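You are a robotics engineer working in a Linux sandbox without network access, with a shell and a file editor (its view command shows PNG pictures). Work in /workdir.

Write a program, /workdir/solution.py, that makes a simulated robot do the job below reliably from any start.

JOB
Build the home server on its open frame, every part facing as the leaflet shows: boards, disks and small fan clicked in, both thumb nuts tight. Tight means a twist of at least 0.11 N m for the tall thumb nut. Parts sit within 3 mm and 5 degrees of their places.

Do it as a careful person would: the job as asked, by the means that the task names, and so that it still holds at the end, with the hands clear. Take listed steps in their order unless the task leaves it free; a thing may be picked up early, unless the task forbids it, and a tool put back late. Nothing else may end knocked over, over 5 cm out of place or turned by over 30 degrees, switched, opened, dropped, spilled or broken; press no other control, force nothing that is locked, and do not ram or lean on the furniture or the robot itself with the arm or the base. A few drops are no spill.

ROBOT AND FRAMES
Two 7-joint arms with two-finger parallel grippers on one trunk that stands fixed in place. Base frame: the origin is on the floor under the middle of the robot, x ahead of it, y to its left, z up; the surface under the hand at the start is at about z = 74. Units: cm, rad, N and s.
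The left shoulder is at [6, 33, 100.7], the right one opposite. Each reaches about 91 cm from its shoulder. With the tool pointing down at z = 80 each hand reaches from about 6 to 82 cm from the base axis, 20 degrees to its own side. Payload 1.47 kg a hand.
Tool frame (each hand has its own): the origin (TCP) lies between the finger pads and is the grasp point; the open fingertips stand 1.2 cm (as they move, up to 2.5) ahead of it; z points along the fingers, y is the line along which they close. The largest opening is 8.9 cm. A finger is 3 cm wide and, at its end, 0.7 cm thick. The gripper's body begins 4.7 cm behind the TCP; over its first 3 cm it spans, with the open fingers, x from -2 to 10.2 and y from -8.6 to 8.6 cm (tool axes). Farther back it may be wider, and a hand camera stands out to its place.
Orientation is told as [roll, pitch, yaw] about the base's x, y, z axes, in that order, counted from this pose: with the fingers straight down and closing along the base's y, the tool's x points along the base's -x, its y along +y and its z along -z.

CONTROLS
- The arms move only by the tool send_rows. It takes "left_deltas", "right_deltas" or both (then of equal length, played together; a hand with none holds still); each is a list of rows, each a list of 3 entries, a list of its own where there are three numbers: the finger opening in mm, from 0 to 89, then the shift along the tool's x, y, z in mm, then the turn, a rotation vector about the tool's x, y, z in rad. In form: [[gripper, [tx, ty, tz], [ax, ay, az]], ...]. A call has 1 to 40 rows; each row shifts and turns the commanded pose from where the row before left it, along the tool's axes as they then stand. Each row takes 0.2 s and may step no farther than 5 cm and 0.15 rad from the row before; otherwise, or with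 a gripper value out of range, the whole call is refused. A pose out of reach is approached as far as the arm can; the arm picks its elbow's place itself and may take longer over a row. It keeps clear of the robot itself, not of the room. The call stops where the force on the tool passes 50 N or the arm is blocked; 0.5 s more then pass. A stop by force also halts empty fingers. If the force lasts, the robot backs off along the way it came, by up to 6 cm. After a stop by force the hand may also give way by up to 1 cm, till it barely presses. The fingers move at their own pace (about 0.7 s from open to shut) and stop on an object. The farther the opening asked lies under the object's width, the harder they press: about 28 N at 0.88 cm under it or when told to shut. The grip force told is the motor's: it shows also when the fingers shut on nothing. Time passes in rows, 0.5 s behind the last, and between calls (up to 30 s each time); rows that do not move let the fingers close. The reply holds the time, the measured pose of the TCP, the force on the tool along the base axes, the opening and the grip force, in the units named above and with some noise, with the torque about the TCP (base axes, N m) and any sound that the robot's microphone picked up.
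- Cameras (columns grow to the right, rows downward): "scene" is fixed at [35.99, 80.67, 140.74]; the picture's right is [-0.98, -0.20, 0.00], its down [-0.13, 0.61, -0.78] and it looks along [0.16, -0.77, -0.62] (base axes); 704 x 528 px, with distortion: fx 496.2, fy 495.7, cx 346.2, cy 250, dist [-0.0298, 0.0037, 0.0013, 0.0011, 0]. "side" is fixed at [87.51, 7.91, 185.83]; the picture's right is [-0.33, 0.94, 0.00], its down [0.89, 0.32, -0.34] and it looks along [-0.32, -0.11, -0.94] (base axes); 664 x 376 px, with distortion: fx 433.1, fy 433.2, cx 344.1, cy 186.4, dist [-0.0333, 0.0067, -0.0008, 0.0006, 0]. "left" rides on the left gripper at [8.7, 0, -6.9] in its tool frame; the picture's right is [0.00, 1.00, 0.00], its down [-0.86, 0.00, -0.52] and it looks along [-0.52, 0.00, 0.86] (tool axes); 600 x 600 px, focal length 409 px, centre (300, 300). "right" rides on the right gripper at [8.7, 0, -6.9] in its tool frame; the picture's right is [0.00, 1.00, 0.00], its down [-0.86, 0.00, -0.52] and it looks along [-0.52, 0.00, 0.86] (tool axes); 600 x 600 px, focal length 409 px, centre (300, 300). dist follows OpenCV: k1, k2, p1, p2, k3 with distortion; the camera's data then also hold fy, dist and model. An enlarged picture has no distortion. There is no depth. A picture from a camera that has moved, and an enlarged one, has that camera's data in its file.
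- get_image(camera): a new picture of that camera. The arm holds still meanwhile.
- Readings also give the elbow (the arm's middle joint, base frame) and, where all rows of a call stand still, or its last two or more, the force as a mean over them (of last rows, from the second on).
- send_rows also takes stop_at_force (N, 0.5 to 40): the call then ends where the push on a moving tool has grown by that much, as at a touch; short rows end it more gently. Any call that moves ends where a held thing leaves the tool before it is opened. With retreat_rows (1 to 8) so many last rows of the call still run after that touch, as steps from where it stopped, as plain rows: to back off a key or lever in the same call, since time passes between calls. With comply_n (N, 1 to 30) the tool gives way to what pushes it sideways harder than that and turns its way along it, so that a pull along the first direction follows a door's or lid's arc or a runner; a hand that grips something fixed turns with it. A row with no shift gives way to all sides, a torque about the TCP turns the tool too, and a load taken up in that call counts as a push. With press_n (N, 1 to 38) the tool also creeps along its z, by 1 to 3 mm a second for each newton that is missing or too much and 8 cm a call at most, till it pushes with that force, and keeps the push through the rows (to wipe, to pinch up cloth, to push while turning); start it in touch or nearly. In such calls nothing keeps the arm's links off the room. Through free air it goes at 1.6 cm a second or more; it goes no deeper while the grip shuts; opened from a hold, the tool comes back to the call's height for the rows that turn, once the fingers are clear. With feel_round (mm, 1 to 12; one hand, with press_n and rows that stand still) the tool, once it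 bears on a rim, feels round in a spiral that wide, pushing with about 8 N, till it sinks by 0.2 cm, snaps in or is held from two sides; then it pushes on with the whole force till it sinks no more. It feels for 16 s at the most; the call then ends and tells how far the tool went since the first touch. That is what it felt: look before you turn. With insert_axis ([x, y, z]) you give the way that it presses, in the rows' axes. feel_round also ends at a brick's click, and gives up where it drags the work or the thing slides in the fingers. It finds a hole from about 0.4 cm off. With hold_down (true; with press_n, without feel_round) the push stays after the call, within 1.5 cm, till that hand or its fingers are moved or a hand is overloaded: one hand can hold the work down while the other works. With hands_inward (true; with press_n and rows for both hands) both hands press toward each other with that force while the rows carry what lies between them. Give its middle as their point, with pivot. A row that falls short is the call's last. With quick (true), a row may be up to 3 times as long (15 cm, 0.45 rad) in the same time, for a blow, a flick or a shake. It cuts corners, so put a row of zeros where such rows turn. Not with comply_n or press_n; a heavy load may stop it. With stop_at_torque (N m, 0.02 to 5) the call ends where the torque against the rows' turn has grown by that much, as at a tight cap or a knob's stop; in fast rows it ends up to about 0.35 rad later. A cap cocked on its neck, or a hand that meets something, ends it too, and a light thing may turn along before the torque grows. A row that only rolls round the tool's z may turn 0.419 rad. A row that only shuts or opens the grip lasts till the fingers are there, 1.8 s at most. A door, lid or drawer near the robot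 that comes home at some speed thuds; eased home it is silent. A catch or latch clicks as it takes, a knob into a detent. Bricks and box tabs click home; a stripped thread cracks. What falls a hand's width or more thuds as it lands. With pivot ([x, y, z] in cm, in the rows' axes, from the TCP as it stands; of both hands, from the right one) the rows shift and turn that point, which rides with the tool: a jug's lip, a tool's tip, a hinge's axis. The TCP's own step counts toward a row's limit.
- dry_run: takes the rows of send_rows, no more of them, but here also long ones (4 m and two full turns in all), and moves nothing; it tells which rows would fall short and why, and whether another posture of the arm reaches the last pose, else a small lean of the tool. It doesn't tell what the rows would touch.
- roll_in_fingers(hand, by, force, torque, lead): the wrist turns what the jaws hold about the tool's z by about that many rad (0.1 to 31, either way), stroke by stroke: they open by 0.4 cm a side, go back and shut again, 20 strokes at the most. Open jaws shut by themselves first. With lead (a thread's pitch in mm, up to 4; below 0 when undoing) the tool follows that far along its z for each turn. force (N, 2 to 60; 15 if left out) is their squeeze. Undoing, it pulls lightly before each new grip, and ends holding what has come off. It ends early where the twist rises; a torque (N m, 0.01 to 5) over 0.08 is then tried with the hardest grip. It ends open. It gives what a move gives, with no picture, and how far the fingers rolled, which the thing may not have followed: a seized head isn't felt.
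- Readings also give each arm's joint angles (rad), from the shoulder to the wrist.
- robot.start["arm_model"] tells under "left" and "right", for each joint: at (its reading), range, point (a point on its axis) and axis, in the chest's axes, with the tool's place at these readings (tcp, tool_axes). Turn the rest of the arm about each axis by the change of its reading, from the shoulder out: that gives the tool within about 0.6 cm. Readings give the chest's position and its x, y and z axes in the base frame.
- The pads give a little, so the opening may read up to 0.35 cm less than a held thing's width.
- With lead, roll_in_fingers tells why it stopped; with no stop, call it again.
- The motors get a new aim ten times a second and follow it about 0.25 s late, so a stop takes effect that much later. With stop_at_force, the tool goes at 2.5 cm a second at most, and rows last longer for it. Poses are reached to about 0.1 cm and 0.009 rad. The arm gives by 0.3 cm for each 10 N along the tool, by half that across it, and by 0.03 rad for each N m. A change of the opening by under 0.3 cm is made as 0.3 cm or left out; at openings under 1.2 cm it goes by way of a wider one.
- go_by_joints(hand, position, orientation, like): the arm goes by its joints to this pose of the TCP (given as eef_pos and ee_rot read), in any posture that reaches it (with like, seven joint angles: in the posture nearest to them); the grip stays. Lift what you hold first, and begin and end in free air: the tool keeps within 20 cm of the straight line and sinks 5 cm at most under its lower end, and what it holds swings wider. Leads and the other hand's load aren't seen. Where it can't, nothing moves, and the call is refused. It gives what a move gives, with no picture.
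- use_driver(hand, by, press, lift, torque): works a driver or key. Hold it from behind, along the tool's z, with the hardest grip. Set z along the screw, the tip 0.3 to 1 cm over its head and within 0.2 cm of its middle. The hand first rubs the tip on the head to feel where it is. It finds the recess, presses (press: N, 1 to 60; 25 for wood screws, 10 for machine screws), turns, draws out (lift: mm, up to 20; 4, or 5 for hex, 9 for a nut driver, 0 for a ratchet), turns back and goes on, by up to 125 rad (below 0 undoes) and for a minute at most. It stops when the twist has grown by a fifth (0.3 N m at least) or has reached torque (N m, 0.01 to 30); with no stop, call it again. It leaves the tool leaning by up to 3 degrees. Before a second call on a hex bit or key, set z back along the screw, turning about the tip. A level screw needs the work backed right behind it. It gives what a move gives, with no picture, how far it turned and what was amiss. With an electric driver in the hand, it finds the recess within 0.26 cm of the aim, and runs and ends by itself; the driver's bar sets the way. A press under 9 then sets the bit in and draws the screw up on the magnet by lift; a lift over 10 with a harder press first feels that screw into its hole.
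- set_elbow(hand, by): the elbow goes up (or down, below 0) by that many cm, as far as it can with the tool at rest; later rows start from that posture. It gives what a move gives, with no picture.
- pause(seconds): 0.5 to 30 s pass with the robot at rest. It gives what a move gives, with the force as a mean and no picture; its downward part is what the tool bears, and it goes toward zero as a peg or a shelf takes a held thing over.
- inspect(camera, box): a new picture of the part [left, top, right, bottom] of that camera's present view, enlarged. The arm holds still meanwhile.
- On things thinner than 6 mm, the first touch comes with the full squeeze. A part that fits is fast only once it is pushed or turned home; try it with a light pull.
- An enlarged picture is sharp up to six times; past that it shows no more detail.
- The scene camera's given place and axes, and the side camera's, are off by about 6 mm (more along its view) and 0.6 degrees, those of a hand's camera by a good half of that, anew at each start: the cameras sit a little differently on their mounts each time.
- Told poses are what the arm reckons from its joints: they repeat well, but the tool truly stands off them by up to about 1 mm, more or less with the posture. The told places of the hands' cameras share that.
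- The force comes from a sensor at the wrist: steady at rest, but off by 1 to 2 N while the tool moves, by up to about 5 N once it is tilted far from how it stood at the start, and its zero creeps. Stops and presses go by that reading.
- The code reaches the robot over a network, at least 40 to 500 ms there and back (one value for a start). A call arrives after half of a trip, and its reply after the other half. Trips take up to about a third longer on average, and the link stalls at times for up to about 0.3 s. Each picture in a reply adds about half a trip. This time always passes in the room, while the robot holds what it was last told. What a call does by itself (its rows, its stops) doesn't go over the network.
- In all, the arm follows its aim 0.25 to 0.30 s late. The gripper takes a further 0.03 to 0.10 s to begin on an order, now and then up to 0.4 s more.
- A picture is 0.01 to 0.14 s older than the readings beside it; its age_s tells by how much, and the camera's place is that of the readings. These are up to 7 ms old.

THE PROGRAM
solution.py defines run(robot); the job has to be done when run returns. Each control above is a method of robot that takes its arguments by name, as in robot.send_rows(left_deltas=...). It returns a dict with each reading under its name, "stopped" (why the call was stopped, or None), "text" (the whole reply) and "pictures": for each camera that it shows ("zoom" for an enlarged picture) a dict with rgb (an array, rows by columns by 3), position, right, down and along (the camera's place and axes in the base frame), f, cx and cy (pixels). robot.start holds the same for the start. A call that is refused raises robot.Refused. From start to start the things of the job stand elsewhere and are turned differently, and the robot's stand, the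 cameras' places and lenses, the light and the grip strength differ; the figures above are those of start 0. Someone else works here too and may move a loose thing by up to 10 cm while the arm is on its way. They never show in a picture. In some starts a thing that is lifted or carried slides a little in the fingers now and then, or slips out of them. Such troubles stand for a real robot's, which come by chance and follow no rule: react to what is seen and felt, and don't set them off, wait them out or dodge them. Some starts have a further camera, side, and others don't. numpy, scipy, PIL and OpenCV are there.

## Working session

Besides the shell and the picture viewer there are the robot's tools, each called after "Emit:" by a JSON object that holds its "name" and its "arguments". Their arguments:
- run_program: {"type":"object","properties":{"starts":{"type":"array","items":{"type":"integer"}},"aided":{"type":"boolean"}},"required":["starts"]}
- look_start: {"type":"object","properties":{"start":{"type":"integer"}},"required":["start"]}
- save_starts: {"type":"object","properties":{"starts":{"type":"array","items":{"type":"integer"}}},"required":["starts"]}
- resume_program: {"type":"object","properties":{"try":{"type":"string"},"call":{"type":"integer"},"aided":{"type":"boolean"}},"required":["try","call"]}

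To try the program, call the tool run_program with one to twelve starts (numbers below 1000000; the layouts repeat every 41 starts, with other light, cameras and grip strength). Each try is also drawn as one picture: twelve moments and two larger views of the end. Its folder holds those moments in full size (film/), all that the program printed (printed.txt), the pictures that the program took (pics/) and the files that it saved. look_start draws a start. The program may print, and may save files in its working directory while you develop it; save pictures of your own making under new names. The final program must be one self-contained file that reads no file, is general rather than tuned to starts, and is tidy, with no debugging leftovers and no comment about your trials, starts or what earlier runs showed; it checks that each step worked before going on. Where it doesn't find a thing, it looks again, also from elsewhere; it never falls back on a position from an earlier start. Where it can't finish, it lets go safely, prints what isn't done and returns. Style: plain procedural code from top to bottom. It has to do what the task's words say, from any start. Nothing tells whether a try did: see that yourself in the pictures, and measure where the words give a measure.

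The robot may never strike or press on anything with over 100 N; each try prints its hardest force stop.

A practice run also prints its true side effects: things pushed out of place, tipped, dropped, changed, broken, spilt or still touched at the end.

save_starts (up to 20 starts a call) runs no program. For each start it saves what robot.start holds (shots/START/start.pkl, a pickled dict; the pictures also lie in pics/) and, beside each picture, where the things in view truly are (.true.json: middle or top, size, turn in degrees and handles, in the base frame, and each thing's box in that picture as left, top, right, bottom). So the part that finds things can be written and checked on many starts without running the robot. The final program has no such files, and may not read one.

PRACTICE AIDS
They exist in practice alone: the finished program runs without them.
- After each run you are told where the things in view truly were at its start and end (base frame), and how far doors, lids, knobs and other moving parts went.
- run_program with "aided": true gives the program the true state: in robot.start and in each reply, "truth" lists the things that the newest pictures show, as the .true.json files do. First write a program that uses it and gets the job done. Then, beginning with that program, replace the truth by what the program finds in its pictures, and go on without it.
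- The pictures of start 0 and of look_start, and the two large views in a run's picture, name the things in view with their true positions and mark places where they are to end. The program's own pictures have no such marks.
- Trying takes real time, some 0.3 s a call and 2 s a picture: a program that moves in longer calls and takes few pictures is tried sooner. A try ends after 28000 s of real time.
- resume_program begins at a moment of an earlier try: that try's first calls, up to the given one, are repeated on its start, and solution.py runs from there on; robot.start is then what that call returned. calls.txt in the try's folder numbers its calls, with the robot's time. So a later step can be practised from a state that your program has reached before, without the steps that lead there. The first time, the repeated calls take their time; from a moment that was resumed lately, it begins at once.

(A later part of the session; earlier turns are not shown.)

Emit:
{"name": "run_program", "arguments": {"starts": [81,95,100,101,102,103,104,105,106,107,108,109]}}

```text
start 81: the program ran to its end; ended at 1461 s after 663 calls; force stops 0; side effects: none; picture: runs/028_start81/film.png
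truly, at the start (base frame, cm): open computer frame middle [70.5, -0.4, 75.7], turned -89.0 degrees; processor middle [53.3, 11.4, 75.3], turned -75.0 degrees; copper cooler middle [51.8, 37.5, 75.8], turned 78.0 degrees; large case fan middle [67.8, -33.0, 78.0], turned -101.0 degrees; large case fan middle [87.5, -28.3, 78.0], turned -83.0 degrees; power supply middle [75.6, -23.3, 78.1], turned 98.0 degrees; motherboard middle [69.9, 34.1, 77.1], turned -95.0 degrees; small orange fan middle [65.4, 42.7, 74.7], turned -137.0 degrees; tall thumb nut middle [53.9, 46.9, 74.8], turned -109.0 degrees; tall thumb nut middle [46.3, -12.1, 74.8], turned 169.0 degrees; red memory stick middle [51.5, -27.2, 76.3], turned -78.0 degrees; blue disk middle [54.1, -39.5, 78.1], turned -78.0 degrees; red memory stick middle [52.4, -31.3, 76.3], turned -78.0 degrees; blue disk middle [55.0, -43.6, 78.1], turned -78.0 degrees; network card middle [77.9, -35.9, 74.7], turned 79.0 degrees; slotted parts holder middle [53.2, -35.4, 75.2], turned -78.0 degrees
truly, at the end (base frame, cm): open computer frame middle [66.8, 0.9, 75.7], turned -90.0 degrees; processor middle [66.8, 6.7, 76.5], turned -90.0 degrees; copper cooler middle [66.7, 6.7, 78.6], turned 90.0 degrees; large case fan middle [76.1, 1.0, 78.8], turned -90.0 degrees; large case fan middle [76.0, 10.9, 78.8], turned -90.0 degrees; power supply middle [64.3, -13.0, 78.9], turned -90.0 degrees; motherboard middle [64.5, 5.9, 77.3], turned -90.0 degrees; small orange fan middle [66.7, 6.7, 80.7], turned 90.0 degrees; tall thumb nut middle [71.0, 6.7, 79.6], turned -94.0 degrees; tall thumb nut middle [62.4, 6.7, 79.6], turned -100.0 degrees; red memory stick middle [65.8, 1.2, 77.6], turned 90.0 degrees; blue disk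 middle [64.3, -5.1, 78.3], turned -90.0 degrees; red memory stick middle [65.8, -1.2, 77.6], turned 90.0 degrees; blue disk middle [64.3, -7.9, 78.3], turned -90.0 degrees; network card middle [57.9, 7.4, 79.2], turned -89.0 degrees
The server is built.

start 95: the program ran to its end; ended at 1391 s after 661 calls; force stops 0; side effects: none; picture: runs/028_start95/film.png
truly, at the start (base frame, cm): open computer frame middle [70.2, 1.8, 75.7], turned -86.0 degrees; processor middle [49.1, 17.4, 75.3], turned -58.0 degrees; copper cooler middle [53.4, 30.0, 75.8], turned -104.0 degrees; large case fan middle [68.5, -32.6, 78.0], turned -62.0 degrees; large case fan middle [76.8, -38.7, 78.0], turned -75.0 degrees; power supply middle [74.2, -23.2, 78.1], turned 79.0 degrees; motherboard middle [74.2, 30.3, 77.1], turned 85.0 degrees; small orange fan middle [51.6, 45.6, 74.7], turned 59.0 degrees; tall thumb nut middle [53.2, 36.5, 74.8], turned -98.0 degrees; tall thumb nut middle [45.9, -3.6, 74.8], turned -174.0 degrees; red memory stick middle [52.4, -24.7, 76.3], turned -86.0 degrees; blue disk middle [53.3, -37.2, 78.1], turned -86.0 degrees; red memory stick middle [52.7, -28.9, 76.3], turned -86.0 degrees; blue disk middle [53.6, -41.4, 78.1], turned -86.0 degrees; network card middle [48.6, -33.1, 77.9], turned 13.0 degrees; slotted parts holder middle [53.0, -33.1, 75.2], turned -86.0 degrees
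truly, at the end (base frame, cm): open computer frame middle [67.2, 2.7, 75.7], turned -86.0 degrees; processor middle [66.8, 8.5, 76.5], turned -86.0 degrees; copper cooler middle [66.8, 8.5, 78.6], turned -87.0 degrees; large case fan middle [76.5, 3.4, 78.8], turned -86.0 degrees; large case fan middle [75.8, 13.3, 78.8], turned -86.0 degrees; power supply middle [65.6, -11.2, 78.9], turned -87.0 degrees; motherboard middle [64.7, 7.6, 77.3], turned -86.0 degrees; small orange fan middle [66.8, 8.5, 80.7], turned -86.0 degrees; tall thumb nut middle [71.1, 8.8, 79.6], turned -66.0 degrees; tall thumb nut middle [62.5, 8.3, 79.6], turned -98.0 degrees; red memory stick middle [66.3, 0.6, 77.6], turned -86.0 degrees; blue disk middle [65.0, -3.4, 78.3], turned -86.0 degrees; red memory stick middle [66.1, 3.0, 77.6], turned 94.0 degrees; blue disk middle [65.2, -6.2, 78.3], turned -86.0 degrees; network card middle [58.0, 8.8, 79.2], turned -86.0 degrees
The server is built.

start 100: the program ran to its end; ended at 1296 s after 636 calls; force stops 0; side effects: none; picture: runs/028_start100/film.png
truly, at the start (base frame, cm): open computer frame middle [62.1, 3.4, 75.7], turned -95.0 degrees; processor middle [58.3, 27.2, 75.3], turned -108.0 degrees; copper cooler middle [48.8, 39.0, 75.8], turned -89.0 degrees; large case fan middle [68.8, -23.5, 78.0], turned -55.0 degrees; large case fan middle [83.4, -29.2, 78.0], turned -62.0 degrees; power supply middle [91.5, -13.5, 78.1], turned -79.0 degrees; motherboard middle [72.8, 42.8, 77.5], turned -98.0 degrees; small orange fan middle [53.7, 51.0, 74.7], turned -62.0 degrees; tall thumb nut middle [79.3, 13.0, 74.8], turned 120.0 degrees; tall thumb nut middle [52.5, 26.4, 74.8], turned -177.0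 degrees; red memory stick middle [53.5, -18.2, 76.3], turned -90.0 degrees; blue disk middle [53.5, -30.7, 78.1], turned -90.0 degrees; red memory stick middle [53.5, -22.4, 76.3], turned -90.0 degrees; blue disk middle [53.5, -34.9, 78.1], turned -90.0 degrees; network card middle [72.6, -36.5, 74.7], turned 16.0 degrees; black foam pad middle [58.3, 27.2, 74.5], turned -108.0 degrees
truly, at the end (base frame, cm): open computer frame middle [62.1, 3.4, 75.7], turned -95.0 degrees; processor middle [62.6, 9.2, 76.5], turned -95.0 degrees; copper cooler middle [62.6, 9.1, 78.6], turned -95.0 degrees; large case fan middle [71.4, 2.6, 78.8], turned 85.0 degrees; large case fan middle [72.2, 12.5, 78.8], turned 85.0 degrees; power supply middle [58.4, -10.1, 78.9], turned -95.0 degrees; motherboard middle [60.3, 8.6, 77.3], turned -95.0 degrees; small orange fan middle [62.6, 9.1, 80.7], turned 175.0 degrees; tall thumb nut middle [58.3, 9.5, 79.6], turned -107.0 degrees; tall thumb nut middle [66.9, 8.8, 79.6], turned -108.0 degrees; red memory stick middle [61.1, 3.8, 77.6], turned 85.0 degrees; blue disk middle [59.1, -2.4, 78.3], turned 85.0 degrees; red memory stick middle [60.9, 1.4, 77.6], turned -95.0 degrees; blue disk middle [58.8, -5.2, 78.3], turned 85.0 degrees; network card middle [53.9, 10.7, 79.2], turned -95.0 degrees
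The server is built.

start 101: the program ran to its end; ended at 1497 s after 679 calls; force stops 0; side effects: none; picture: runs/028_start101/film.png
truly, at the start (base frame, cm): open computer frame middle [61.5, 10.0, 75.7], turned -90.0 degrees; processor middle [40.1, 28.7, 75.3], turned -86.0 degrees; copper cooler middle [45.5, 44.7, 75.8], turned 144.0 degrees; large case fan middle [76.0, -15.0, 78.0], turned -73.0 degrees; large case fan middle [80.5, -25.2, 78.0], turned -123.0 degrees; power supply middle [66.2, -40.1, 78.1], turned 66.0 degrees; motherboard middle [65.4, 51.4, 76.8], turned -21.0 degrees; small orange fan middle [45.1, 57.3, 74.7], turned -38.0 degrees; tall thumb nut middle [75.5, 27.8, 74.8], turned -7.0 degrees; tall thumb nut middle [77.2, 3.2, 74.8], turned 109.0 degrees; red memory stick middle [48.0, -14.7, 76.3], turned -89.0 degrees; blue disk middle [48.3, -27.3, 78.1], turned -89.0 degrees; red memory stick middle [48.1, -18.9, 76.3], turned -89.0 degrees; blue disk middle [48.3, -31.5, 78.1], turned -89.0 degrees; network card middle [42.7, 2.5, 74.7], turned -45.0 degrees; pink foam pad middle [62.7, 43.8, 74.7], turned -108.0 degrees
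truly, at the end (base frame, cm): open computer frame middle [61.5, 10.0, 75.7], turned -90.0 degrees; processor middle [61.5, 15.8, 76.5], turned -90.0 degrees; copper cooler middle [61.6, 15.8, 78.6], turned -90.0 degrees; large case fan middle [70.8, 10.0, 78.8], turned -90.0 degrees; large case fan middle [70.8, 20.0, 78.8], turned -90.0 degrees; power supply middle [59.0, -3.8, 78.9], turned -90.0 degrees; motherboard middle [59.3, 15.0, 77.3], turned -90.0 degrees; small orange fan middle [61.6, 15.8, 80.7], turned 0.0 degrees; tall thumb nut middle [65.8, 15.8, 79.6], turned -102.0 degrees; tall thumb nut middle [57.2, 15.8, 79.6], turned -100.0 degrees; red memory stick middle [60.5, 10.3, 77.6], turned 90.0 degrees; blue disk middle [59.0, 4.0, 78.3], turned 90.0 degrees; red memory stick middle [60.5, 7.9, 77.6], turned -90.0 degrees; blue disk middle [59.0, 1.2, 78.3], turned 90.0 degrees; network card middle [52.7, 16.6, 79.2], turned -90.0 degrees; black foam pad middle [40.1, 28.7, 74.5], turned -86.0 degrees
Mishap: the fingers did not shut properly on the cooler.
The server is built.

start 102: the program ran to its end; ended at 1158 s after 542 calls; force stops 0; side effects: none; picture: runs/028_start102/film.png
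truly, at the start (base frame, cm): open computer frame middle [61.0, -0.6, 75.7], turned 94.0 degrees; processor middle [48.2, 20.9, 75.3], turned -75.0 degrees; copper cooler middle [39.2, 2.2, 75.8], turned -151.0 degrees; large case fan middle [59.1, -37.5, 78.0], turned -102.0 degrees; large case fan middle [71.9, -25.4, 78.0], turned -106.0 degrees; power supply middle [65.3, -46.9, 78.1], turned -80.0 degrees; motherboard middle [57.8, 46.0, 76.4], turned -110.0 degrees; small orange fan middle [49.2, 29.7, 74.7], turned -177.0 degrees; tall thumb nut middle [41.6, 13.4, 74.8], turned 166.0 degrees; tall thumb nut middle [40.1, -10.6, 74.8], turned 34.0 degrees; red memory stick middle [42.4, -25.3, 76.3], turned -97.0 degrees; blue disk middle [41.0, -37.8, 78.1], turned -97.0 degrees; red memory stick middle [41.9, -29.5, 76.3], turned -97.0 degrees; blue disk middle [40.5, -42.0, 78.1], turned -97.0 degrees; network card middle [41.4, -33.7, 77.9], turned -7.0 degrees; slotted parts holder middle [41.4, -33.6, 75.2], turned -97.0 degrees
truly, at the end (base frame, cm): open computer frame middle [61.0, -0.6, 75.7], turned 94.0 degrees; processor middle [61.4, -6.4, 76.5], turned 94.0 degrees; copper cooler middle [61.4, -6.3, 78.6], turned 94.0 degrees; large case fan middle [52.4, -11.2, 78.8], turned -86.0 degrees; large case fan middle [51.7, -1.3, 78.8], turned -86.0 degrees; power supply middle [62.6, 13.3, 78.9], turned 94.0 degrees; motherboard middle [63.5, -5.5, 77.3], turned 94.0 degrees; small orange fan middle [61.4, -6.3, 80.7], turned 4.0 degrees; tall thumb nut middle [65.6, -6.1, 79.6], turned 83.0 degrees; tall thumb nut middle [57.1, -6.7, 79.6], turned 87.0 degrees; red memory stick middle [61.8, 1.5, 77.6], turned -86.0 degrees; blue disk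 middle [62.9, 8.3, 78.3], turned 94.0 degrees; red memory stick middle [62.0, -0.9, 77.6], turned 94.0 degrees; blue disk middle [63.1, 5.5, 78.3], turned 94.0 degrees; network card middle [70.2, -6.6, 79.2], turned 94.0 degrees; slotted parts holder middle [41.4, -33.6, 75.2], turned -97.0 degrees
The server is built.

start 103: the program ran to its end; ended at 1208 s after 596 calls; force stops 0; side effects: none; picture: runs/028_start103/film.png
truly, at the start (base frame, cm): open computer frame middle [54.5, 6.9, 75.7], turned -94.0 degrees; processor middle [32.3, 26.5, 75.3], turned -77.0 degrees; copper cooler middle [33.0, 36.7, 75.8], turned 39.0 degrees; large case fan middle [52.3, -31.8, 78.0], turned -120.0 degrees; large case fan middle [63.4, -30.0, 78.0], turned -115.0 degrees; power supply middle [65.0, -20.0, 78.1], turned -81.0 degrees; motherboard middle [55.0, 48.4, 76.5], turned 97.0 degrees; small orange fan middle [32.3, 54.4, 74.7], turned -163.0 degrees; tall thumb nut middle [33.8, -7.1, 74.8], turned 177.0 degrees; tall thumb nut middle [34.0, 47.5, 74.8], turned 127.0 degrees; red memory stick middle [38.0, -17.8, 76.3], turned -88.0 degrees; blue disk middle [38.4, -30.3, 78.1], turned -88.0 degrees; red memory stick middle [38.2, -22.0, 76.3], turned -88.0 degrees; blue disk middle [38.5, -34.5, 78.1], turned -88.0 degrees; network card middle [41.7, -43.5, 74.7], turned 50.0 degrees; slotted parts holder middle [38.3, -26.1, 75.2], turned -88.0 degrees
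truly, at the end (base frame, cm): open computer frame middle [54.5, 6.9, 75.7], turned -94.0 degrees; processor middle [54.9, 12.6, 76.5], turned -94.0 degrees; copper cooler middle [54.8, 12.7, 78.6], turned 86.0 degrees; large case fan middle [63.8, 6.3, 78.8], turned -93.0 degrees; large case fan middle [64.5, 16.2, 78.8], turned -94.0 degrees; power supply middle [51.2, -6.7, 78.9], turned -94.0 degrees; motherboard middle [52.6, 12.0, 77.3], turned -93.0 degrees; small orange fan middle [54.8, 12.7, 80.7], turned 176.0 degrees; tall thumb nut middle [50.6, 12.9, 79.6], turned -104.0 degrees; tall thumb nut middle [59.2, 12.4, 79.6], turned -100.0 degrees; red memory stick middle [53.4, 4.8, 77.6], turned 87.0 degrees; blue disk middle [51.7, 1.0, 78.3], turned -93.0 degrees; red memory stick middle [53.6, 7.2, 77.6], turned 86.0 degrees; blue disk middle [51.5, -1.8, 78.3], turned -93.0 degrees; network card middle [46.1, 14.0, 79.2], turned -93.0 degrees; black foam pad middle [32.3, 26.5, 74.5], turned -77.0 degrees
The server is built.

start 104: the program ran to its end; ended at 1604 s after 799 calls; force stops 0; side effects: none; picture: runs/028_start104/film.png
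truly, at the start (base frame, cm): open computer frame middle [52.5, 16.0, 75.7], turned 177.0 degrees; processor middle [47.4, 34.3, 75.3], turned -77.0 degrees; copper cooler middle [41.5, 46.7, 75.8], turned -122.0 degrees; large case fan middle [59.5, -22.5, 78.0], turned -90.0 degrees; large case fan middle [74.3, -18.1, 78.0], turned -74.0 degrees; power supply middle [81.8, 3.4, 78.1], turned 142.0 degrees; motherboard middle [53.1, 66.4, 76.5], turned -50.0 degrees; small orange fan middle [46.1, 60.7, 74.7], turned -104.0 degrees; tall thumb nut middle [45.3, -2.6, 74.8], turned 22.0 degrees; tall thumb nut middle [37.5, 37.6, 74.8], turned -177.0 degrees; red memory stick middle [47.1, -11.7, 76.3], turned -111.0 degrees; blue disk middle [42.5, -23.4, 78.1], turned -111.0 degrees; red memory stick middle [45.6, -15.6, 76.3], turned -111.0 degrees; blue disk middle [41.0, -27.3, 78.1], turned -111.0 degrees; network card middle [65.7, -6.5, 74.7], turned -109.0 degrees; slotted parts holder middle [44.1, -19.5, 75.2], turned -111.0 degrees
truly, at the end (base frame, cm): open computer frame middle [52.5, 16.0, 75.7], turned 177.0 degrees; processor middle [58.3, 15.7, 76.5], turned 177.0 degrees; copper cooler middle [58.3, 15.7, 78.6], turned -3.0 degrees; large case fan middle [52.0, 6.8, 78.8], turned -3.0 degrees; large case fan middle [62.0, 6.3, 78.8], turned 177.0 degrees; power supply middle [38.8, 19.2, 78.9], turned 177.0 degrees; motherboard middle [57.6, 18.0, 77.3], turned 177.0 degrees; small orange fan middle [58.3, 15.7, 80.7], turned -3.0 degrees; tall thumb nut middle [58.0, 11.4, 79.6], turned 168.0 degrees; tall thumb nut middle [58.5, 20.0, 79.6], turned 169.0 degrees; red memory stick middle [52.8, 17.0, 77.6], turned 177.0 degrees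; blue disk middle [46.6, 18.8, 78.3], turned 177.0 degrees; red memory stick middle [50.4, 17.1, 77.6], turned -3.0 degrees; blue disk middle [43.8, 18.9, 78.3], turned 177.0 degrees; network card middle [59.5, 24.5, 79.2], turned 177.0 degrees
Mishap: the processor slipped out of the fingers.
Mishap: the small fan slipped out of the fingers.
Mishap: the large fan slipped out of the fingers.
The server is built.

start 105: the program ran to its end; ended at 1565 s after 751 calls; force stops 0; side effects: none; picture: runs/028_start105/film.png
truly, at the start (base frame, cm): open computer frame middle [62.2, 5.8, 75.7], turned -90.0 degrees; processor middle [45.8, 26.1, 75.3], turned -70.0 degrees; copper cooler middle [46.7, 40.6, 75.8], turned 79.0 degrees; large case fan middle [75.9, -18.5, 78.0], turned -116.0 degrees; large case fan middle [67.8, -23.7, 78.0], turned -101.0 degrees; power supply middle [83.1, -5.6, 78.1], turned 133.0 degrees; motherboard middle [68.3, 37.9, 77.1], turned -80.0 degrees; small orange fan middle [44.7, 54.8, 74.7], turned -41.0 degrees; tall thumb nut middle [47.0, 2.7, 74.8], turned 139.0 degrees; tall thumb nut middle [42.9, -2.9, 74.8], turned 106.0 degrees; red memory stick middle [51.2, -22.4, 76.3], turned -93.0 degrees; blue disk middle [50.5, -35.0, 78.1], turned -93.0 degrees; red memory stick middle [51.0, -26.6, 76.3], turned -93.0 degrees; blue disk middle [50.2, -39.2, 78.1], turned -93.0 degrees; network card middle [73.2, -34.9, 74.7], turned 98.0 degrees; slotted parts holder middle [50.7, -30.8, 75.2], turned -93.0 degrees
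truly, at the end (base frame, cm): open computer frame middle [62.1, 5.8, 75.7], turned -90.0 degrees; processor middle [62.2, 11.6, 76.5], turned -90.0 degrees; copper cooler middle [62.2, 11.6, 78.6], turned -90.0 degrees; large case fan middle [71.4, 5.7, 78.8], turned -91.0 degrees; large case fan middle [71.5, 15.7, 78.8], turned -90.0 degrees; power supply middle [59.5, -8.0, 78.9], turned -91.0 degrees; motherboard middle [60.0, 10.8, 77.3], turned -90.0 degrees; small orange fan middle [62.2, 11.6, 80.7], turned 179.0 degrees; tall thumb nut middle [57.9, 11.6, 79.6], turned -100.0 degrees; tall thumb nut middle [66.5, 11.6, 79.6], turned -97.0 degrees; red memory stick middle [61.1, 6.1, 77.6], turned 90.0 degrees; blue disk middle [59.6, -0.2, 78.3], turned -90.0 degrees; red memory stick middle [61.1, 3.7, 77.6], turned 90.0 degrees; blue disk middle [59.6, -3.0, 78.3], turned 90.0 degrees; network card middle [53.4, 12.4, 79.2], turned -90.0 degrees
Mishap: the fingers did not shut properly on the cooler.
Mishap: the disk slipped out of the fingers.
The server is built.

start 106: the program ran to its end; ended at 1278 s after 577 calls; force stops 0; side effects: none; picture: runs/028_start106/film.png
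truly, at the start (base frame, cm): open computer frame middle [51.8, -2.0, 75.7], turned -89.0 degrees; processor middle [34.3, 11.7, 75.3], turned -93.0 degrees; copper cooler middle [36.1, 28.5, 75.8], turned -58.0 degrees; large case fan middle [52.3, -30.9, 78.0], turned -111.0 degrees; large case fan middle [63.0, -29.3, 78.0], turned -58.0 degrees; power supply middle [76.8, -10.8, 78.1], turned -159.0 degrees; motherboard middle [53.5, 25.0, 77.1], turned -90.0 degrees; small orange fan middle [34.3, 43.2, 74.7], turned 89.0 degrees; tall thumb nut middle [65.4, 21.8, 74.8], turned -83.0 degrees; tall thumb nut middle [34.8, 2.2, 74.8], turned 48.0 degrees; red memory stick middle [38.9, -32.4, 76.3], turned -86.0 degrees; blue disk middle [39.9, -44.9, 78.1], turned -86.0 degrees; red memory stick middle [39.2, -36.5, 76.3], turned -86.0 degrees; blue disk middle [40.2, -49.1, 78.1], turned -86.0 degrees; network card middle [26.4, -37.3, 74.7], turned -96.0 degrees; slotted parts holder middle [39.6, -40.7, 75.2], turned -86.0 degrees
truly, at the end (base frame, cm): open computer frame middle [51.8, -1.9, 75.7], turned -88.0 degrees; processor middle [51.7, 3.9, 76.5], turned -88.0 degrees; copper cooler middle [51.6, 3.9, 78.6], turned -89.0 degrees; large case fan middle [60.9, 8.4, 78.8], turned 92.0 degrees; large case fan middle [61.2, -1.6, 78.8], turned 92.0 degrees; power supply middle [49.7, -15.8, 78.9], turned -89.0 degrees; motherboard middle [49.5, 3.0, 77.3], turned -88.0 degrees; small orange fan middle [51.6, 3.9, 80.7], turned 92.0 degrees; tall thumb nut middle [47.4, 3.8, 79.6], turned -96.0 degrees; tall thumb nut middle [56.0, 4.0, 79.6], turned -97.0 degrees; red memory stick middle [50.8, -1.7, 77.6], turned -88.0 degrees; blue disk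 middle [49.5, -8.0, 78.3], turned -88.0 degrees; red memory stick middle [50.9, -4.1, 77.6], turned 92.0 degrees; blue disk middle [49.6, -10.8, 78.3], turned 92.0 degrees; network card middle [42.9, 4.4, 79.2], turned -88.0 degrees; slotted parts holder middle [39.6, -40.7, 75.2], turned -85.0 degrees
The server is built.

start 107: the program ran to its end; ended at 1166 s after 581 calls; force stops 0; side effects: none; picture: runs/028_start107/film.png
truly, at the start (base frame, cm): open computer frame middle [50.6, -2.5, 75.7], turned -92.0 degrees; processor middle [34.4, 15.4, 75.3], turned -87.0 degrees; copper cooler middle [36.8, 34.2, 75.8], turned 61.0 degrees; large case fan middle [55.8, -25.6, 78.0], turned -92.0 degrees; large case fan middle [62.0, -35.1, 78.0], turned -119.0 degrees; power supply middle [70.6, -20.2, 78.1], turned 146.0 degrees; motherboard middle [55.2, 39.4, 77.1], turned 84.0 degrees; small orange fan middle [33.3, 47.4, 74.7], turned 169.0 degrees; tall thumb nut middle [30.0, 24.9, 74.8], turned -142.0 degrees; tall thumb nut middle [70.2, 3.6, 74.8], turned -129.0 degrees; red memory stick middle [41.7, -26.3, 76.3], turned -111.0 degrees; blue disk middle [37.2, -38.0, 78.1], turned -111.0 degrees; red memory stick middle [40.2, -30.2, 76.3], turned -111.0 degrees; blue disk middle [35.6, -41.9, 78.1], turned -111.0 degrees; network card middle [29.7, -6.9, 74.7], turned 11.0 degrees; pink foam pad middle [52.3, 30.3, 74.7], turned -84.0 degrees
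truly, at the end (base frame, cm): open computer frame middle [50.6, -2.5, 75.7], turned -92.0 degrees; processor middle [50.8, 3.2, 76.5], turned -92.0 degrees; copper cooler middle [50.8, 3.2, 78.6], turned 88.0 degrees; large case fan middle [59.9, -2.9, 78.8], turned 88.0 degrees; large case fan middle [60.2, 7.2, 78.8], turned 88.0 degrees; power supply middle [47.6, -16.2, 78.9], turned -92.0 degrees; motherboard middle [48.5, 2.5, 77.3], turned -92.0 degrees; small orange fan middle [50.8, 3.2, 80.7], turned 179.0 degrees; tall thumb nut middle [55.1, 3.1, 79.6], turned -106.0 degrees; tall thumb nut middle [46.5, 3.4, 79.6], turned -102.0 degrees; red memory stick middle [49.5, -4.6, 77.6], turned -92.0 degrees; blue disk middle [47.9, -8.4, 78.3], turned -92.0 degrees; red memory stick middle [49.6, -2.2, 77.6], turned -92.0 degrees; blue disk middle [47.8, -11.2, 78.3], turned -92.0 degrees; network card middle [42.0, 4.3, 79.2], turned -92.0 degrees; slotted parts holder middle [38.6, -34.1, 75.2], turned -111.0 degrees
The server is built.

start 108: the program ran to its end; ended at 1358 s after 560 calls; force stops 0; side effects: none; picture: runs/028_start108/film.png
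truly, at the start (base frame, cm): open computer frame middle [60.5, 7.4, 75.7], turned -86.0 degrees; processor middle [45.8, 36.6, 75.3], turned -76.0 degrees; copper cooler middle [42.0, 23.4, 75.8], turned 7.0 degrees; large case fan middle [62.4, -27.4, 78.0], turned -72.0 degrees; large case fan middle [76.7, -24.0, 78.0], turned -102.0 degrees; power supply middle [84.1, -16.2, 78.1], turned 9.0 degrees; motherboard middle [67.8, 47.2, 77.1], turned 75.0 degrees; small orange fan middle [52.5, 51.0, 74.7], turned 176.0 degrees; tall thumb nut middle [61.6, 31.3, 74.8], turned -28.0 degrees; tall thumb nut middle [53.0, 42.4, 74.8], turned -18.0 degrees; red memory stick middle [48.3, -13.3, 76.3], turned -90.0 degrees; blue disk middle [48.2, -25.9, 78.1], turned -90.0 degrees; red memory stick middle [48.3, -17.5, 76.3], turned -90.0 degrees; blue disk middle [48.2, -30.1, 78.1], turned -90.0 degrees; network card middle [56.2, -40.1, 74.7], turned 5.0 degrees; pink foam pad middle [65.9, 44.8, 74.7], turned -108.0 degrees
truly, at the end (base frame, cm): open computer frame middle [60.5, 7.4, 75.7], turned -86.0 degrees; processor middle [60.2, 13.2, 76.5], turned -86.0 degrees; copper cooler middle [60.1, 13.2, 78.6], turned 94.0 degrees; large case fan middle [69.2, 18.1, 78.8], turned -87.0 degrees; large case fan middle [69.8, 8.0, 78.8], turned -86.0 degrees; power supply middle [58.9, -6.5, 78.9], turned -86.0 degrees; motherboard middle [58.0, 12.3, 77.3], turned -86.0 degrees; small orange fan middle [60.1, 13.2, 80.7], turned -86.0 degrees; tall thumb nut middle [64.4, 13.5, 79.6], turned -94.0 degrees; tall thumb nut middle [55.9, 13.0, 79.6], turned -96.0 degrees; red memory stick middle [59.5, 7.7, 77.6], turned -86.0 degrees; blue disk middle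 [58.4, 1.3, 78.3], turned 94.0 degrees; red memory stick middle [59.7, 5.3, 77.6], turned -86.0 degrees; blue disk middle [58.6, -1.5, 78.3], turned 94.0 degrees; network card middle [51.3, 13.4, 79.2], turned -86.0 degrees; black foam pad middle [45.8, 36.7, 74.5], turned -76.0 degrees
The server is built.

start 109: the program ran to its end; ended at 1835 s after 889 calls; force stops 0; side effects: none; picture: runs/028_start109/film.png
truly, at the start (base frame, cm): open computer frame middle [58.1, 7.3, 75.7], turned -84.0 degrees; processor middle [38.9, 26.1, 75.3], turned -102.0 degrees; copper cooler middle [66.6, 49.7, 75.8], turned 76.0 degrees; large case fan middle [62.1, -16.3, 78.0], turned -85.0 degrees; large case fan middle [61.7, -26.1, 78.0], turned -121.0 degrees; power supply middle [75.6, -16.2, 78.1], turned -99.0 degrees; motherboard middle [58.5, 35.0, 77.1], turned -90.0 degrees; small orange fan middle [42.2, 43.9, 74.7], turned 79.0 degrees; tall thumb nut middle [34.2, -7.2, 74.8], turned -113.0 degrees; tall thumb nut middle [38.6, -0.5, 74.8], turned -130.0 degrees; red memory stick middle [47.0, -14.8, 76.3], turned -100.0 degrees; blue disk middle [44.8, -27.2, 78.1], turned -100.0 degrees; red memory stick middle [46.3, -19.0, 76.3], turned -100.0 degrees; blue disk middle [44.1, -31.3, 78.1], turned -100.0 degrees; network card middle [74.2, -34.8, 74.7], turned -78.0 degrees; slotted parts holder middle [45.5, -23.1, 75.2], turned -100.0 degrees
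truly, at the end (base frame, cm): open computer frame middle [58.1, 7.3, 75.7], turned -84.0 degrees; processor middle [57.6, 13.0, 76.5], turned -84.0 degrees; copper cooler middle [57.6, 13.1, 78.6], turned 95.0 degrees; large case fan middle [66.4, 18.1, 78.8], turned -85.0 degrees; large case fan middle [67.4, 8.1, 78.8], turned 96.0 degrees; power supply middle [56.9, -6.7, 78.9], turned -84.0 degrees; motherboard middle [55.4, 12.0, 77.3], turned -84.0 degrees; small orange fan middle [57.6, 13.1, 80.7], turned 96.0 degrees; tall thumb nut middle [53.3, 12.6, 79.6], turned -89.0 degrees; tall thumb nut middle [61.8, 13.5, 79.6], turned -59.0 degrees; red memory stick middle [57.1, 7.5, 77.6], turned 95.0 degrees; blue disk middle [56.2, 1.0, 78.3], turned 96.0 degrees; red memory stick middle [57.3, 5.1, 77.6], turned 96.0 degrees; blue disk middle [56.5, -1.7, 78.3], turned -85.0 degrees; network card middle [48.7, 13.0, 79.2], turned -84.0 degrees; black foam pad middle [38.9, 26.1, 74.5], turned -102.0 degrees
Mishap: the fingers did not shut properly on the cooler.
Mishap: the cooler slipped out of the fingers.
Mishap: the nut slipped out of the fingers.
Mishap: the large fan slipped out of the fingers.
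The server is built.
```

```bash
cd /workdir && cp solution.py /tmp/solution_028.py && ls runs/028_start109 runs/028_start109/film | head -40; cat src/70_seats.py
```

```text
runs/028_start109:
calls.txt
film
film.png
pics
printed.txt
solution.py

runs/028_start109/film:
00_0s.png
01_40s.png
02_100s.png
03_181s.png
04_256s.png
05_356s.png
06_558s.png
07_814s.png
08_1065s.png
09_1283s.png
10_1580s.png
11_1835s.png


# ---------------------------------------------------------------- the leaflet's steps

def on_board(x, y, z):
    return tuple(np.add(BOARD_AT, (x, y, z)))


# Each step: the part, its places on the frame, how far it slides in, the height over its place from which on
# it must be caught on a rim, and where to press it till it clicks.
STEPS = [('board', [BOARD_AT], 0.7, 0.45, (1.7, -1.4, 0.16)),
         ('processor', [on_board(-0.8, 2.2, 0.62)], 0.3, 0.14, None),
         ('memory', [on_board(4.7, 1.2, 0.26), on_board(7.1, 1.2, 0.26)], 0.6, 0.42, (0, 0, 3.4)),
         ('cooler', [on_board(-0.8, 2.2, 1.16)], 1.4, 0.45, None),
         ('nut', [on_board(*stud, 1.94) for stud in STUDS], 1.2, 0.75, None),
         ('small fan', [on_board(-0.8, 2.2, 4.36)], 0.4, 0.5, (0, 0, 1.4)),
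         ('card', [on_board(-1.5, -6.6, 0.26)], 0.6, 0.4, (0, 0, 5.6)),
         ('disk', [(6.0, -2.5, PLATE), (8.8, -2.5, PLATE)], 2.2, 0.5, (0, 0, 7.0)),
         ('power supply', [(13.8, -2.5, PLATE)], 1.6, 0.3, None),
         ('large fan', [(-10.0, 9.3, PLATE), (0.0, 9.3, PLATE)], 2.6, 0.3, None)]


def leaflet_steps():
    return [dict(kind=kind, seat=shift(*place), slide=slide, rim=rim, point=point)
            for kind, places, slide, rim, point in STEPS for place in places]


def goals_of(job, step):
    """The poses in which a part sits rightly in its seat."""
    return [job['frame']['T'] @ step['seat'] @ spin for spin in variants(step['kind'])]


def nearest_goal(job, item, step):
    return min(goals_of(job, step), key=lambda T: difference(item['T'], T)[1])


def is_seated(job, item, step, slack=0.33):
    goal = nearest_goal(job, item, step)
    angle = np.arccos(min(item['T'][2, 2], 1)) if item['kind'] == 'nut' else difference(item['T'], goal)[1]
    return np.linalg.norm(middle_of(item) - apply(goal, item['shape']['middle'])) < slack and angle < slack / 4
```

View /workdir/runs/028_start109/film.png

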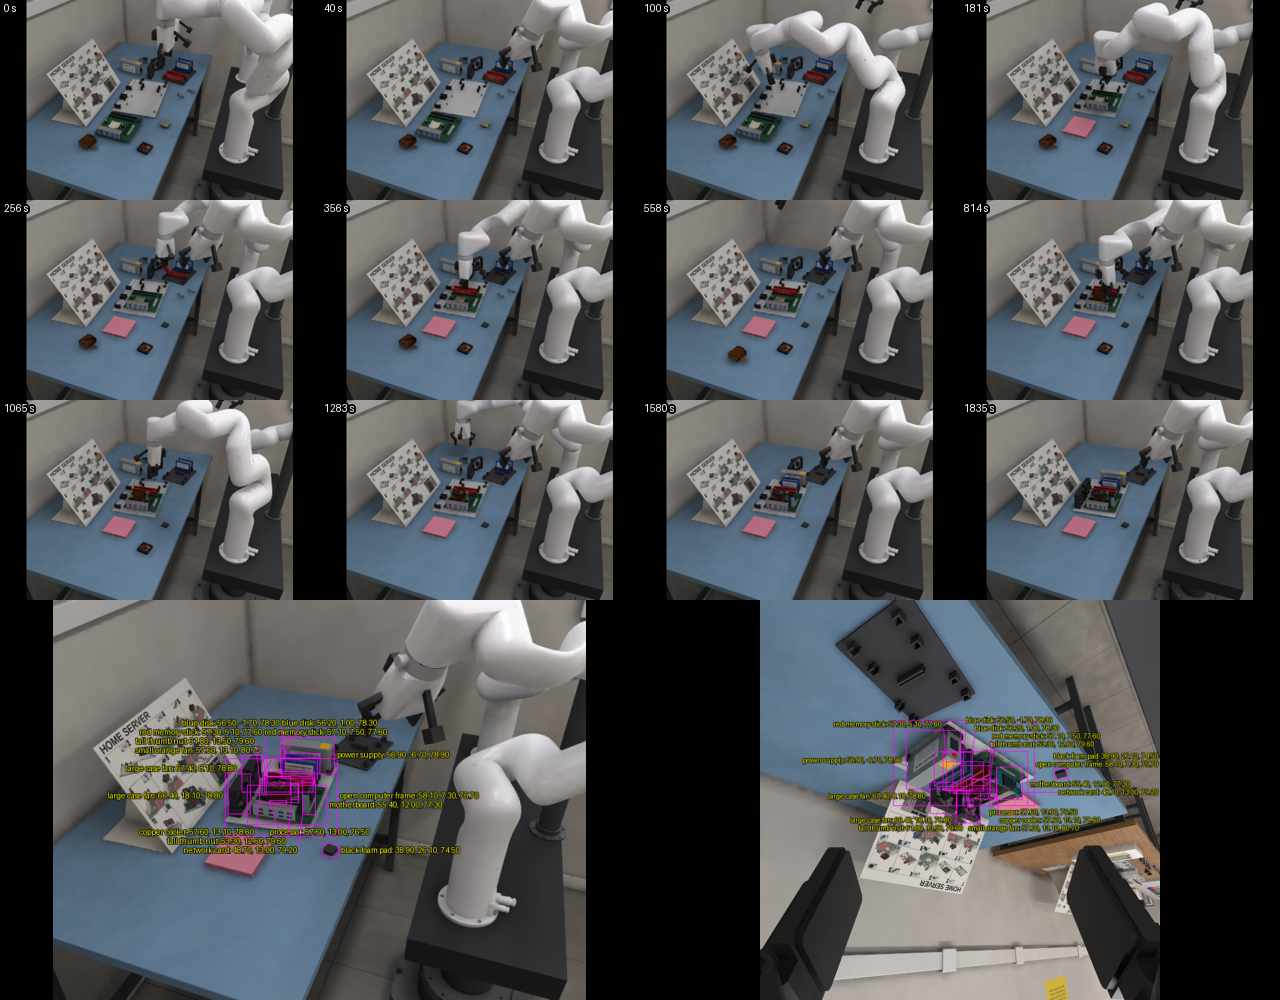

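```bash
cd /workdir && cat > dev/v1.py <<'EOF'
import numpy as np,sys
# frame | processor cooler lfan lfan psu board sfan nut nut mem disk mem disk card : x y z yaw
names='processor cooler lfan lfan psu board sfan nut nut mem disk mem disk card'.split()
sym=dict(cooler=180,lfan=180,sfan=90,mem=180,disk=180,nut=0)
R={}
for line in open(sys.argv[1]):
    s,rest=line.split(':'); a=np.array([[float(v) for v in p.split()] for p in rest.split(';')])
    t=np.radians(a[0,3]); M=np.array([[np.cos(t),np.sin(t)],[-np.sin(t),np.cos(t)]])
    rel={}
    for n,p in zip(names,a[1:]):
        k=sym.get(n,360); rel.setdefault(n,[]).append([*M@(p[:2]-a[0,:2]),p[2],(p[3]-a[0,3]+k/2)%k-k/2 if k else 0])
    R[s]=np.array([q for n in dict.fromkeys(names) for q in sorted(rel[n],key=lambda q:q[0]+q[1])])
med=np.median(list(R.values()),0); print(np.round(med,2).tolist())
for s,r in R.items(): print(s,'max off mm %.1f'%(10*np.linalg.norm((r-med)[:,:3],axis=1).max()),'max deg',np.abs(r[:,3]).max())
EOF
cat > /tmp/e028.txt <<'EOF'
81: 66.8 0.9 75.7 -90; 66.8 6.7 76.5 -90; 66.7 6.7 78.6 90; 76.1 1.0 78.8 -90; 76.0 10.9 78.8 -90; 64.3 -13.0 78.9 -90; 64.5 5.9 77.3 -90; 66.7 6.7 80.7 90; 71.0 6.7 79.6 -94; 62.4 6.7 79.6 -100; 65.8 1.2 77.6 90; 64.3 -5.1 78.3 -90; 65.8 -1.2 77.6 90; 64.3 -7.9 78.3 -90; 57.9 7.4 79.2 -89
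95: 67.2 2.7 75.7 -86; 66.8 8.5 76.5 -86; 66.8 8.5 78.6 -87; 76.5 3.4 78.8 -86; 75.8 13.3 78.8 -86; 65.6 -11.2 78.9 -87; 64.7 7.6 77.3 -86; 66.8 8.5 80.7 -86; 71.1 8.8 79.6 -66; 62.5 8.3 79.6 -98; 66.3 0.6 77.6 -86; 65.0 -3.4 78.3 -86; 66.1 3.0 77.6 94; 65.2 -6.2 78.3 -86; 58.0 8.8 79.2 -86
100: 62.1 3.4 75.7 -95; 62.6 9.2 76.5 -95; 62.6 9.1 78.6 -95; 71.4 2.6 78.8 85; 72.2 12.5 78.8 85; 58.4 -10.1 78.9 -95; 60.3 8.6 77.3 -95; 62.6 9.1 80.7 175; 58.3 9.5 79.6 -107; 66.9 8.8 79.6 -108; 61.1 3.8 77.6 85; 59.1 -2.4 78.3 85; 60.9 1.4 77.6 -95; 58.8 -5.2 78.3 85; 53.9 10.7 79.2 -95
101: 61.5 10.0 75.7 -90; 61.5 15.8 76.5 -90; 61.6 15.8 78.6 -90; 70.8 10.0 78.8 -90; 70.8 20.0 78.8 -90; 59.0 -3.8 78.9 -90; 59.3 15.0 77.3 -90; 61.6 15.8 80.7 0; 65.8 15.8 79.6 -102; 57.2 15.8 79.6 -100; 60.5 10.3 77.6 90; 59.0 4.0 78.3 90; 60.5 7.9 77.6 -90; 59.0 1.2 78.3 90; 52.7 16.6 79.2 -90
102: 61.0 -0.6 75.7 94; 61.4 -6.4 76.5 94; 61.4 -6.3 78.6 94; 52.4 -11.2 78.8 -86; 51.7 -1.3 78.8 -86; 62.6 13.3 78.9 94; 63.5 -5.5 77.3 94; 61.4 -6.3 80.7 4; 65.6 -6.1 79.6 83; 57.1 -6.7 79.6 87; 61.8 1.5 77.6 -86; 62.9 8.3 78.3 94; 62.0 -0.9 77.6 94; 63.1 5.5 78.3 94; 70.2 -6.6 79.2 94
103: 54.5 6.9 75.7 -94; 54.9 12.6 76.5 -94; 54.8 12.7 78.6 86; 63.8 6.3 78.8 -93; 64.5 16.2 78.8 -94; 51.2 -6.7 78.9 -94; 52.6 12.0 77.3 -93; 54.8 12.7 80.7 176; 50.6 12.9 79.6 -104; 59.2 12.4 79.6 -100; 53.4 4.8 77.6 87; 51.7 1.0 78.3 -93; 53.6 7.2 77.6 86; 51.5 -1.8 78.3 -93; 46.1 14.0 79.2 -93
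104: 52.5 16.0 75.7 177; 58.3 15.7 76.5 177; 58.3 15.7 78.6 -3; 52.0 6.8 78.8 -3; 62.0 6.3 78.8 177; 38.8 19.2 78.9 177; 57.6 18.0 77.3 177; 58.3 15.7 80.7 -3; 58.0 11.4 79.6 168; 58.5 20.0 79.6 169; 52.8 17.0 77.6 177; 46.6 18.8 78.3 177; 50.4 17.1 77.6 -3; 43.8 18.9 78.3 177; 59.5 24.5 79.2 177
105: 62.1 5.8 75.7 -90; 62.2 11.6 76.5 -90; 62.2 11.6 78.6 -90; 71.4 5.7 78.8 -91; 71.5 15.7 78.8 -90; 59.5 -8.0 78.9 -91; 60.0 10.8 77.3 -90; 62.2 11.6 80.7 179; 57.9 11.6 79.6 -100; 66.5 11.6 79.6 -97; 61.1 6.1 77.6 90; 59.6 -0.2 78.3 -90; 61.1 3.7 77.6 90; 59.6 -3.0 78.3 90; 53.4 12.4 79.2 -90
106: 51.8 -1.9 75.7 -88; 51.7 3.9 76.5 -88; 51.6 3.9 78.6 -89; 60.9 8.4 78.8 92; 61.2 -1.6 78.8 92; 49.7 -15.8 78.9 -89; 49.5 3.0 77.3 -88; 51.6 3.9 80.7 92; 47.4 3.8 79.6 -96; 56.0 4.0 79.6 -97; 50.8 -1.7 77.6 -88; 49.5 -8.0 78.3 -88; 50.9 -4.1 77.6 92; 49.6 -10.8 78.3 92; 42.9 4.4 79.2 -88
107: 50.6 -2.5 75.7 -92; 50.8 3.2 76.5 -92; 50.8 3.2 78.6 88; 59.9 -2.9 78.8 88; 60.2 7.2 78.8 88; 47.6 -16.2 78.9 -92; 48.5 2.5 77.3 -92; 50.8 3.2 80.7 179; 55.1 3.1 79.6 -106; 46.5 3.4 79.6 -102; 49.5 -4.6 77.6 -92; 47.9 -8.4 78.3 -92; 49.6 -2.2 77.6 -92; 47.8 -11.2 78.3 -92; 42.0 4.3 79.2 -92
108: 60.5 7.4 75.7 -86; 60.2 13.2 76.5 -86; 60.1 13.2 78.6 94; 69.2 18.1 78.8 -87; 69.8 8.0 78.8 -86; 58.9 -6.5 78.9 -86; 58.0 12.3 77.3 -86; 60.1 13.2 80.7 -86; 64.4 13.5 79.6 -94; 55.9 13.0 79.6 -96; 59.5 7.7 77.6 -86; 58.4 1.3 78.3 94; 59.7 5.3 77.6 -86; 58.6 -1.5 78.3 94; 51.3 13.4 79.2 -86
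109: 58.1 7.3 75.7 -84; 57.6 13.0 76.5 -84; 57.6 13.1 78.6 95; 66.4 18.1 78.8 -85; 67.4 8.1 78.8 96; 56.9 -6.7 78.9 -84; 55.4 12.0 77.3 -84; 57.6 13.1 80.7 96; 53.3 12.6 79.6 -89; 61.8 13.5 79.6 -59; 57.1 7.5 77.6 95; 56.2 1.0 78.3 96; 57.3 5.1 77.6 96; 56.5 -1.7 78.3 -85; 48.7 13.0 79.2 -84
EOF
python3 dev/v1.py /tmp/e028.txt; cat runs/028_start109/printed.txt | cut -c1-200 | head
```

```text
[[-5.8, 0.0, 76.5, 0.0], [-5.8, 0.0, 78.6, 0.0], [-9.98, 9.32, 78.8, 0.0], [0.01, 9.32, 78.8, 0.0], [13.8, -2.54, 78.9, 0.0], [-5.0, -2.2, 77.3, 0.0], [-5.8, 0.0, 80.7, 0.0], [-5.8, -4.3, 79.6, 0.0], [-5.8, 4.31, 79.6, 0.0], [-0.3, -1.0, 77.6, 0.0], [2.1, -1.0, 77.6, 0.0], [6.0, -2.5, 78.3, 0.0], [8.8, -2.5, 78.3, 0.0], [-6.6, -8.78, 79.2, 0.0]]
81 max off mm 1.6 max deg 1.0
95 max off mm 1.4 max deg 1.0
100 max off mm 0.8 max deg 0.0
101 max off mm 1.0 max deg 0.0
102 max off mm 0.9 max deg 0.0
103 max off mm 2.0 max deg 1.0
104 max off mm 1.3 max deg 0.0
105 max off mm 1.1 max deg 1.0
106 max off mm 1.4 max deg 1.0
107 max off mm 1.2 max deg 1.0
108 max off mm 1.5 max deg 1.0
109 max off mm 1.7 max deg 1.0
Mishap: the fingers did not shut properly on the cooler.
Mishap: the cooler slipped out of the fingers.
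Mishap: the nut slipped out of the fingers.
Mishap: the large fan slipped out of the fingers.
The server is built.
```

```bash
cd /workdir && head -14 solution.py; grep -n -i "trial\|earlier\|layout\|truth\|open(\|pickle\|imwrite\|sleep\|debug\|todo" solution.py | head; grep -n "print(" solution.py | cut -c1-140; grep -n "^ *#" solution.py | cut -c1-150 | head -40; cmp solution.py /tmp/solution_028.py && echo same
```

```text
"""Builds the home server on its open frame.

The hand cameras survey the table, and each thing is found by fitting its shape to the pictures. The parts are then
fitted in the leaflet's order: gripped (anew, if they lie the wrong way), lined up over their seats by sight, lowered
in by feel, and pressed till they click or turned till they are tight. After a mishap all things are found anew.
"""
import itertools

import cv2
import numpy as np
from scipy.spatial.transform import Rotation

# ---------------------------------------------------------------- geometry
# Lengths are in cm. A pose is a 4 x 4 matrix.
1035:            print('One view is left out, as %s.' % trouble)
2131:            print('Mishap: %s.' % trouble)
2147:        print('Stopped, as %s.' % trouble)
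2153:        print('The hands are not clear, as %s.' % trouble)
2154:    print('Not done: %s.' % ', '.join(step['kind'] for step in steps) if steps else 'The server is built.')
13:# ---------------------------------------------------------------- geometry
14:# Lengths are in cm. A pose is a 4 x 4 matrix.
79:# ---------------------------------------------------------------- the shapes of the things
80:# Each thing is a set of boxes and upright cylinders. Its axes are those that it has in the
81:# finished server: x to the right and y to the back in the leaflet's view from above.
83:# A material's look is told against the table's: red over green, yellow over blue and brightness
84:# (see opponent), each with its spread.
293:# ---------------------------------------------------------------- fitting a shape to a picture's edges
449:# ---------------------------------------------------------------- searching pictures for a thing
644:# ---------------------------------------------------------------- the arms' kinematics
723:# ---------------------------------------------------------------- keeping clear of things
756:# ---------------------------------------------------------------- moving the arms
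995:# ---------------------------------------------------------------- looking with the hand cameras
1080:# ---------------------------------------------------------------- ways to hold a part
1082:# For each part, the boxes that may be gripped: x, y and z range, the axes along which the fingers
1083:# may close, how deep they reach, the most they may lean (degrees), and a cost.
1107:# For the parts that may tip into a grip: x and z of the top that is gripped, half its width, how deep the farther
1108:# finger reaches, how deep both reach once it has tipped, and the tilts (degrees).
1223:# ---------------------------------------------------------------- planning a part's way
1230:# How a part stands on the table so that the next grip can take it to its seat, and how else it may rest.
1235:# A way is a cost and its legs. A leg is a hand, its grip and the pose to which it brings the part.
1402:# ---------------------------------------------------------------- the leaflet's steps
1408:# Each step: the part, its places on the frame, how far it slides in, the height over its place from which on
1409:# it must be caught on a rim, and where to press it till it clicks.
1442:# ---------------------------------------------------------------- taking stock
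1444:# Each hand's views of its half of the table: target (x, y), heading, slant (degrees) and distance.
1451:# The loose things in the order in which they are searched for, and how each is laid out: turn and height of its foot.
1641:# ---------------------------------------------------------------- picking up and putting down
1799:# ---------------------------------------------------------------- fitting a part in
2033:# ---------------------------------------------------------------- the job
same
```

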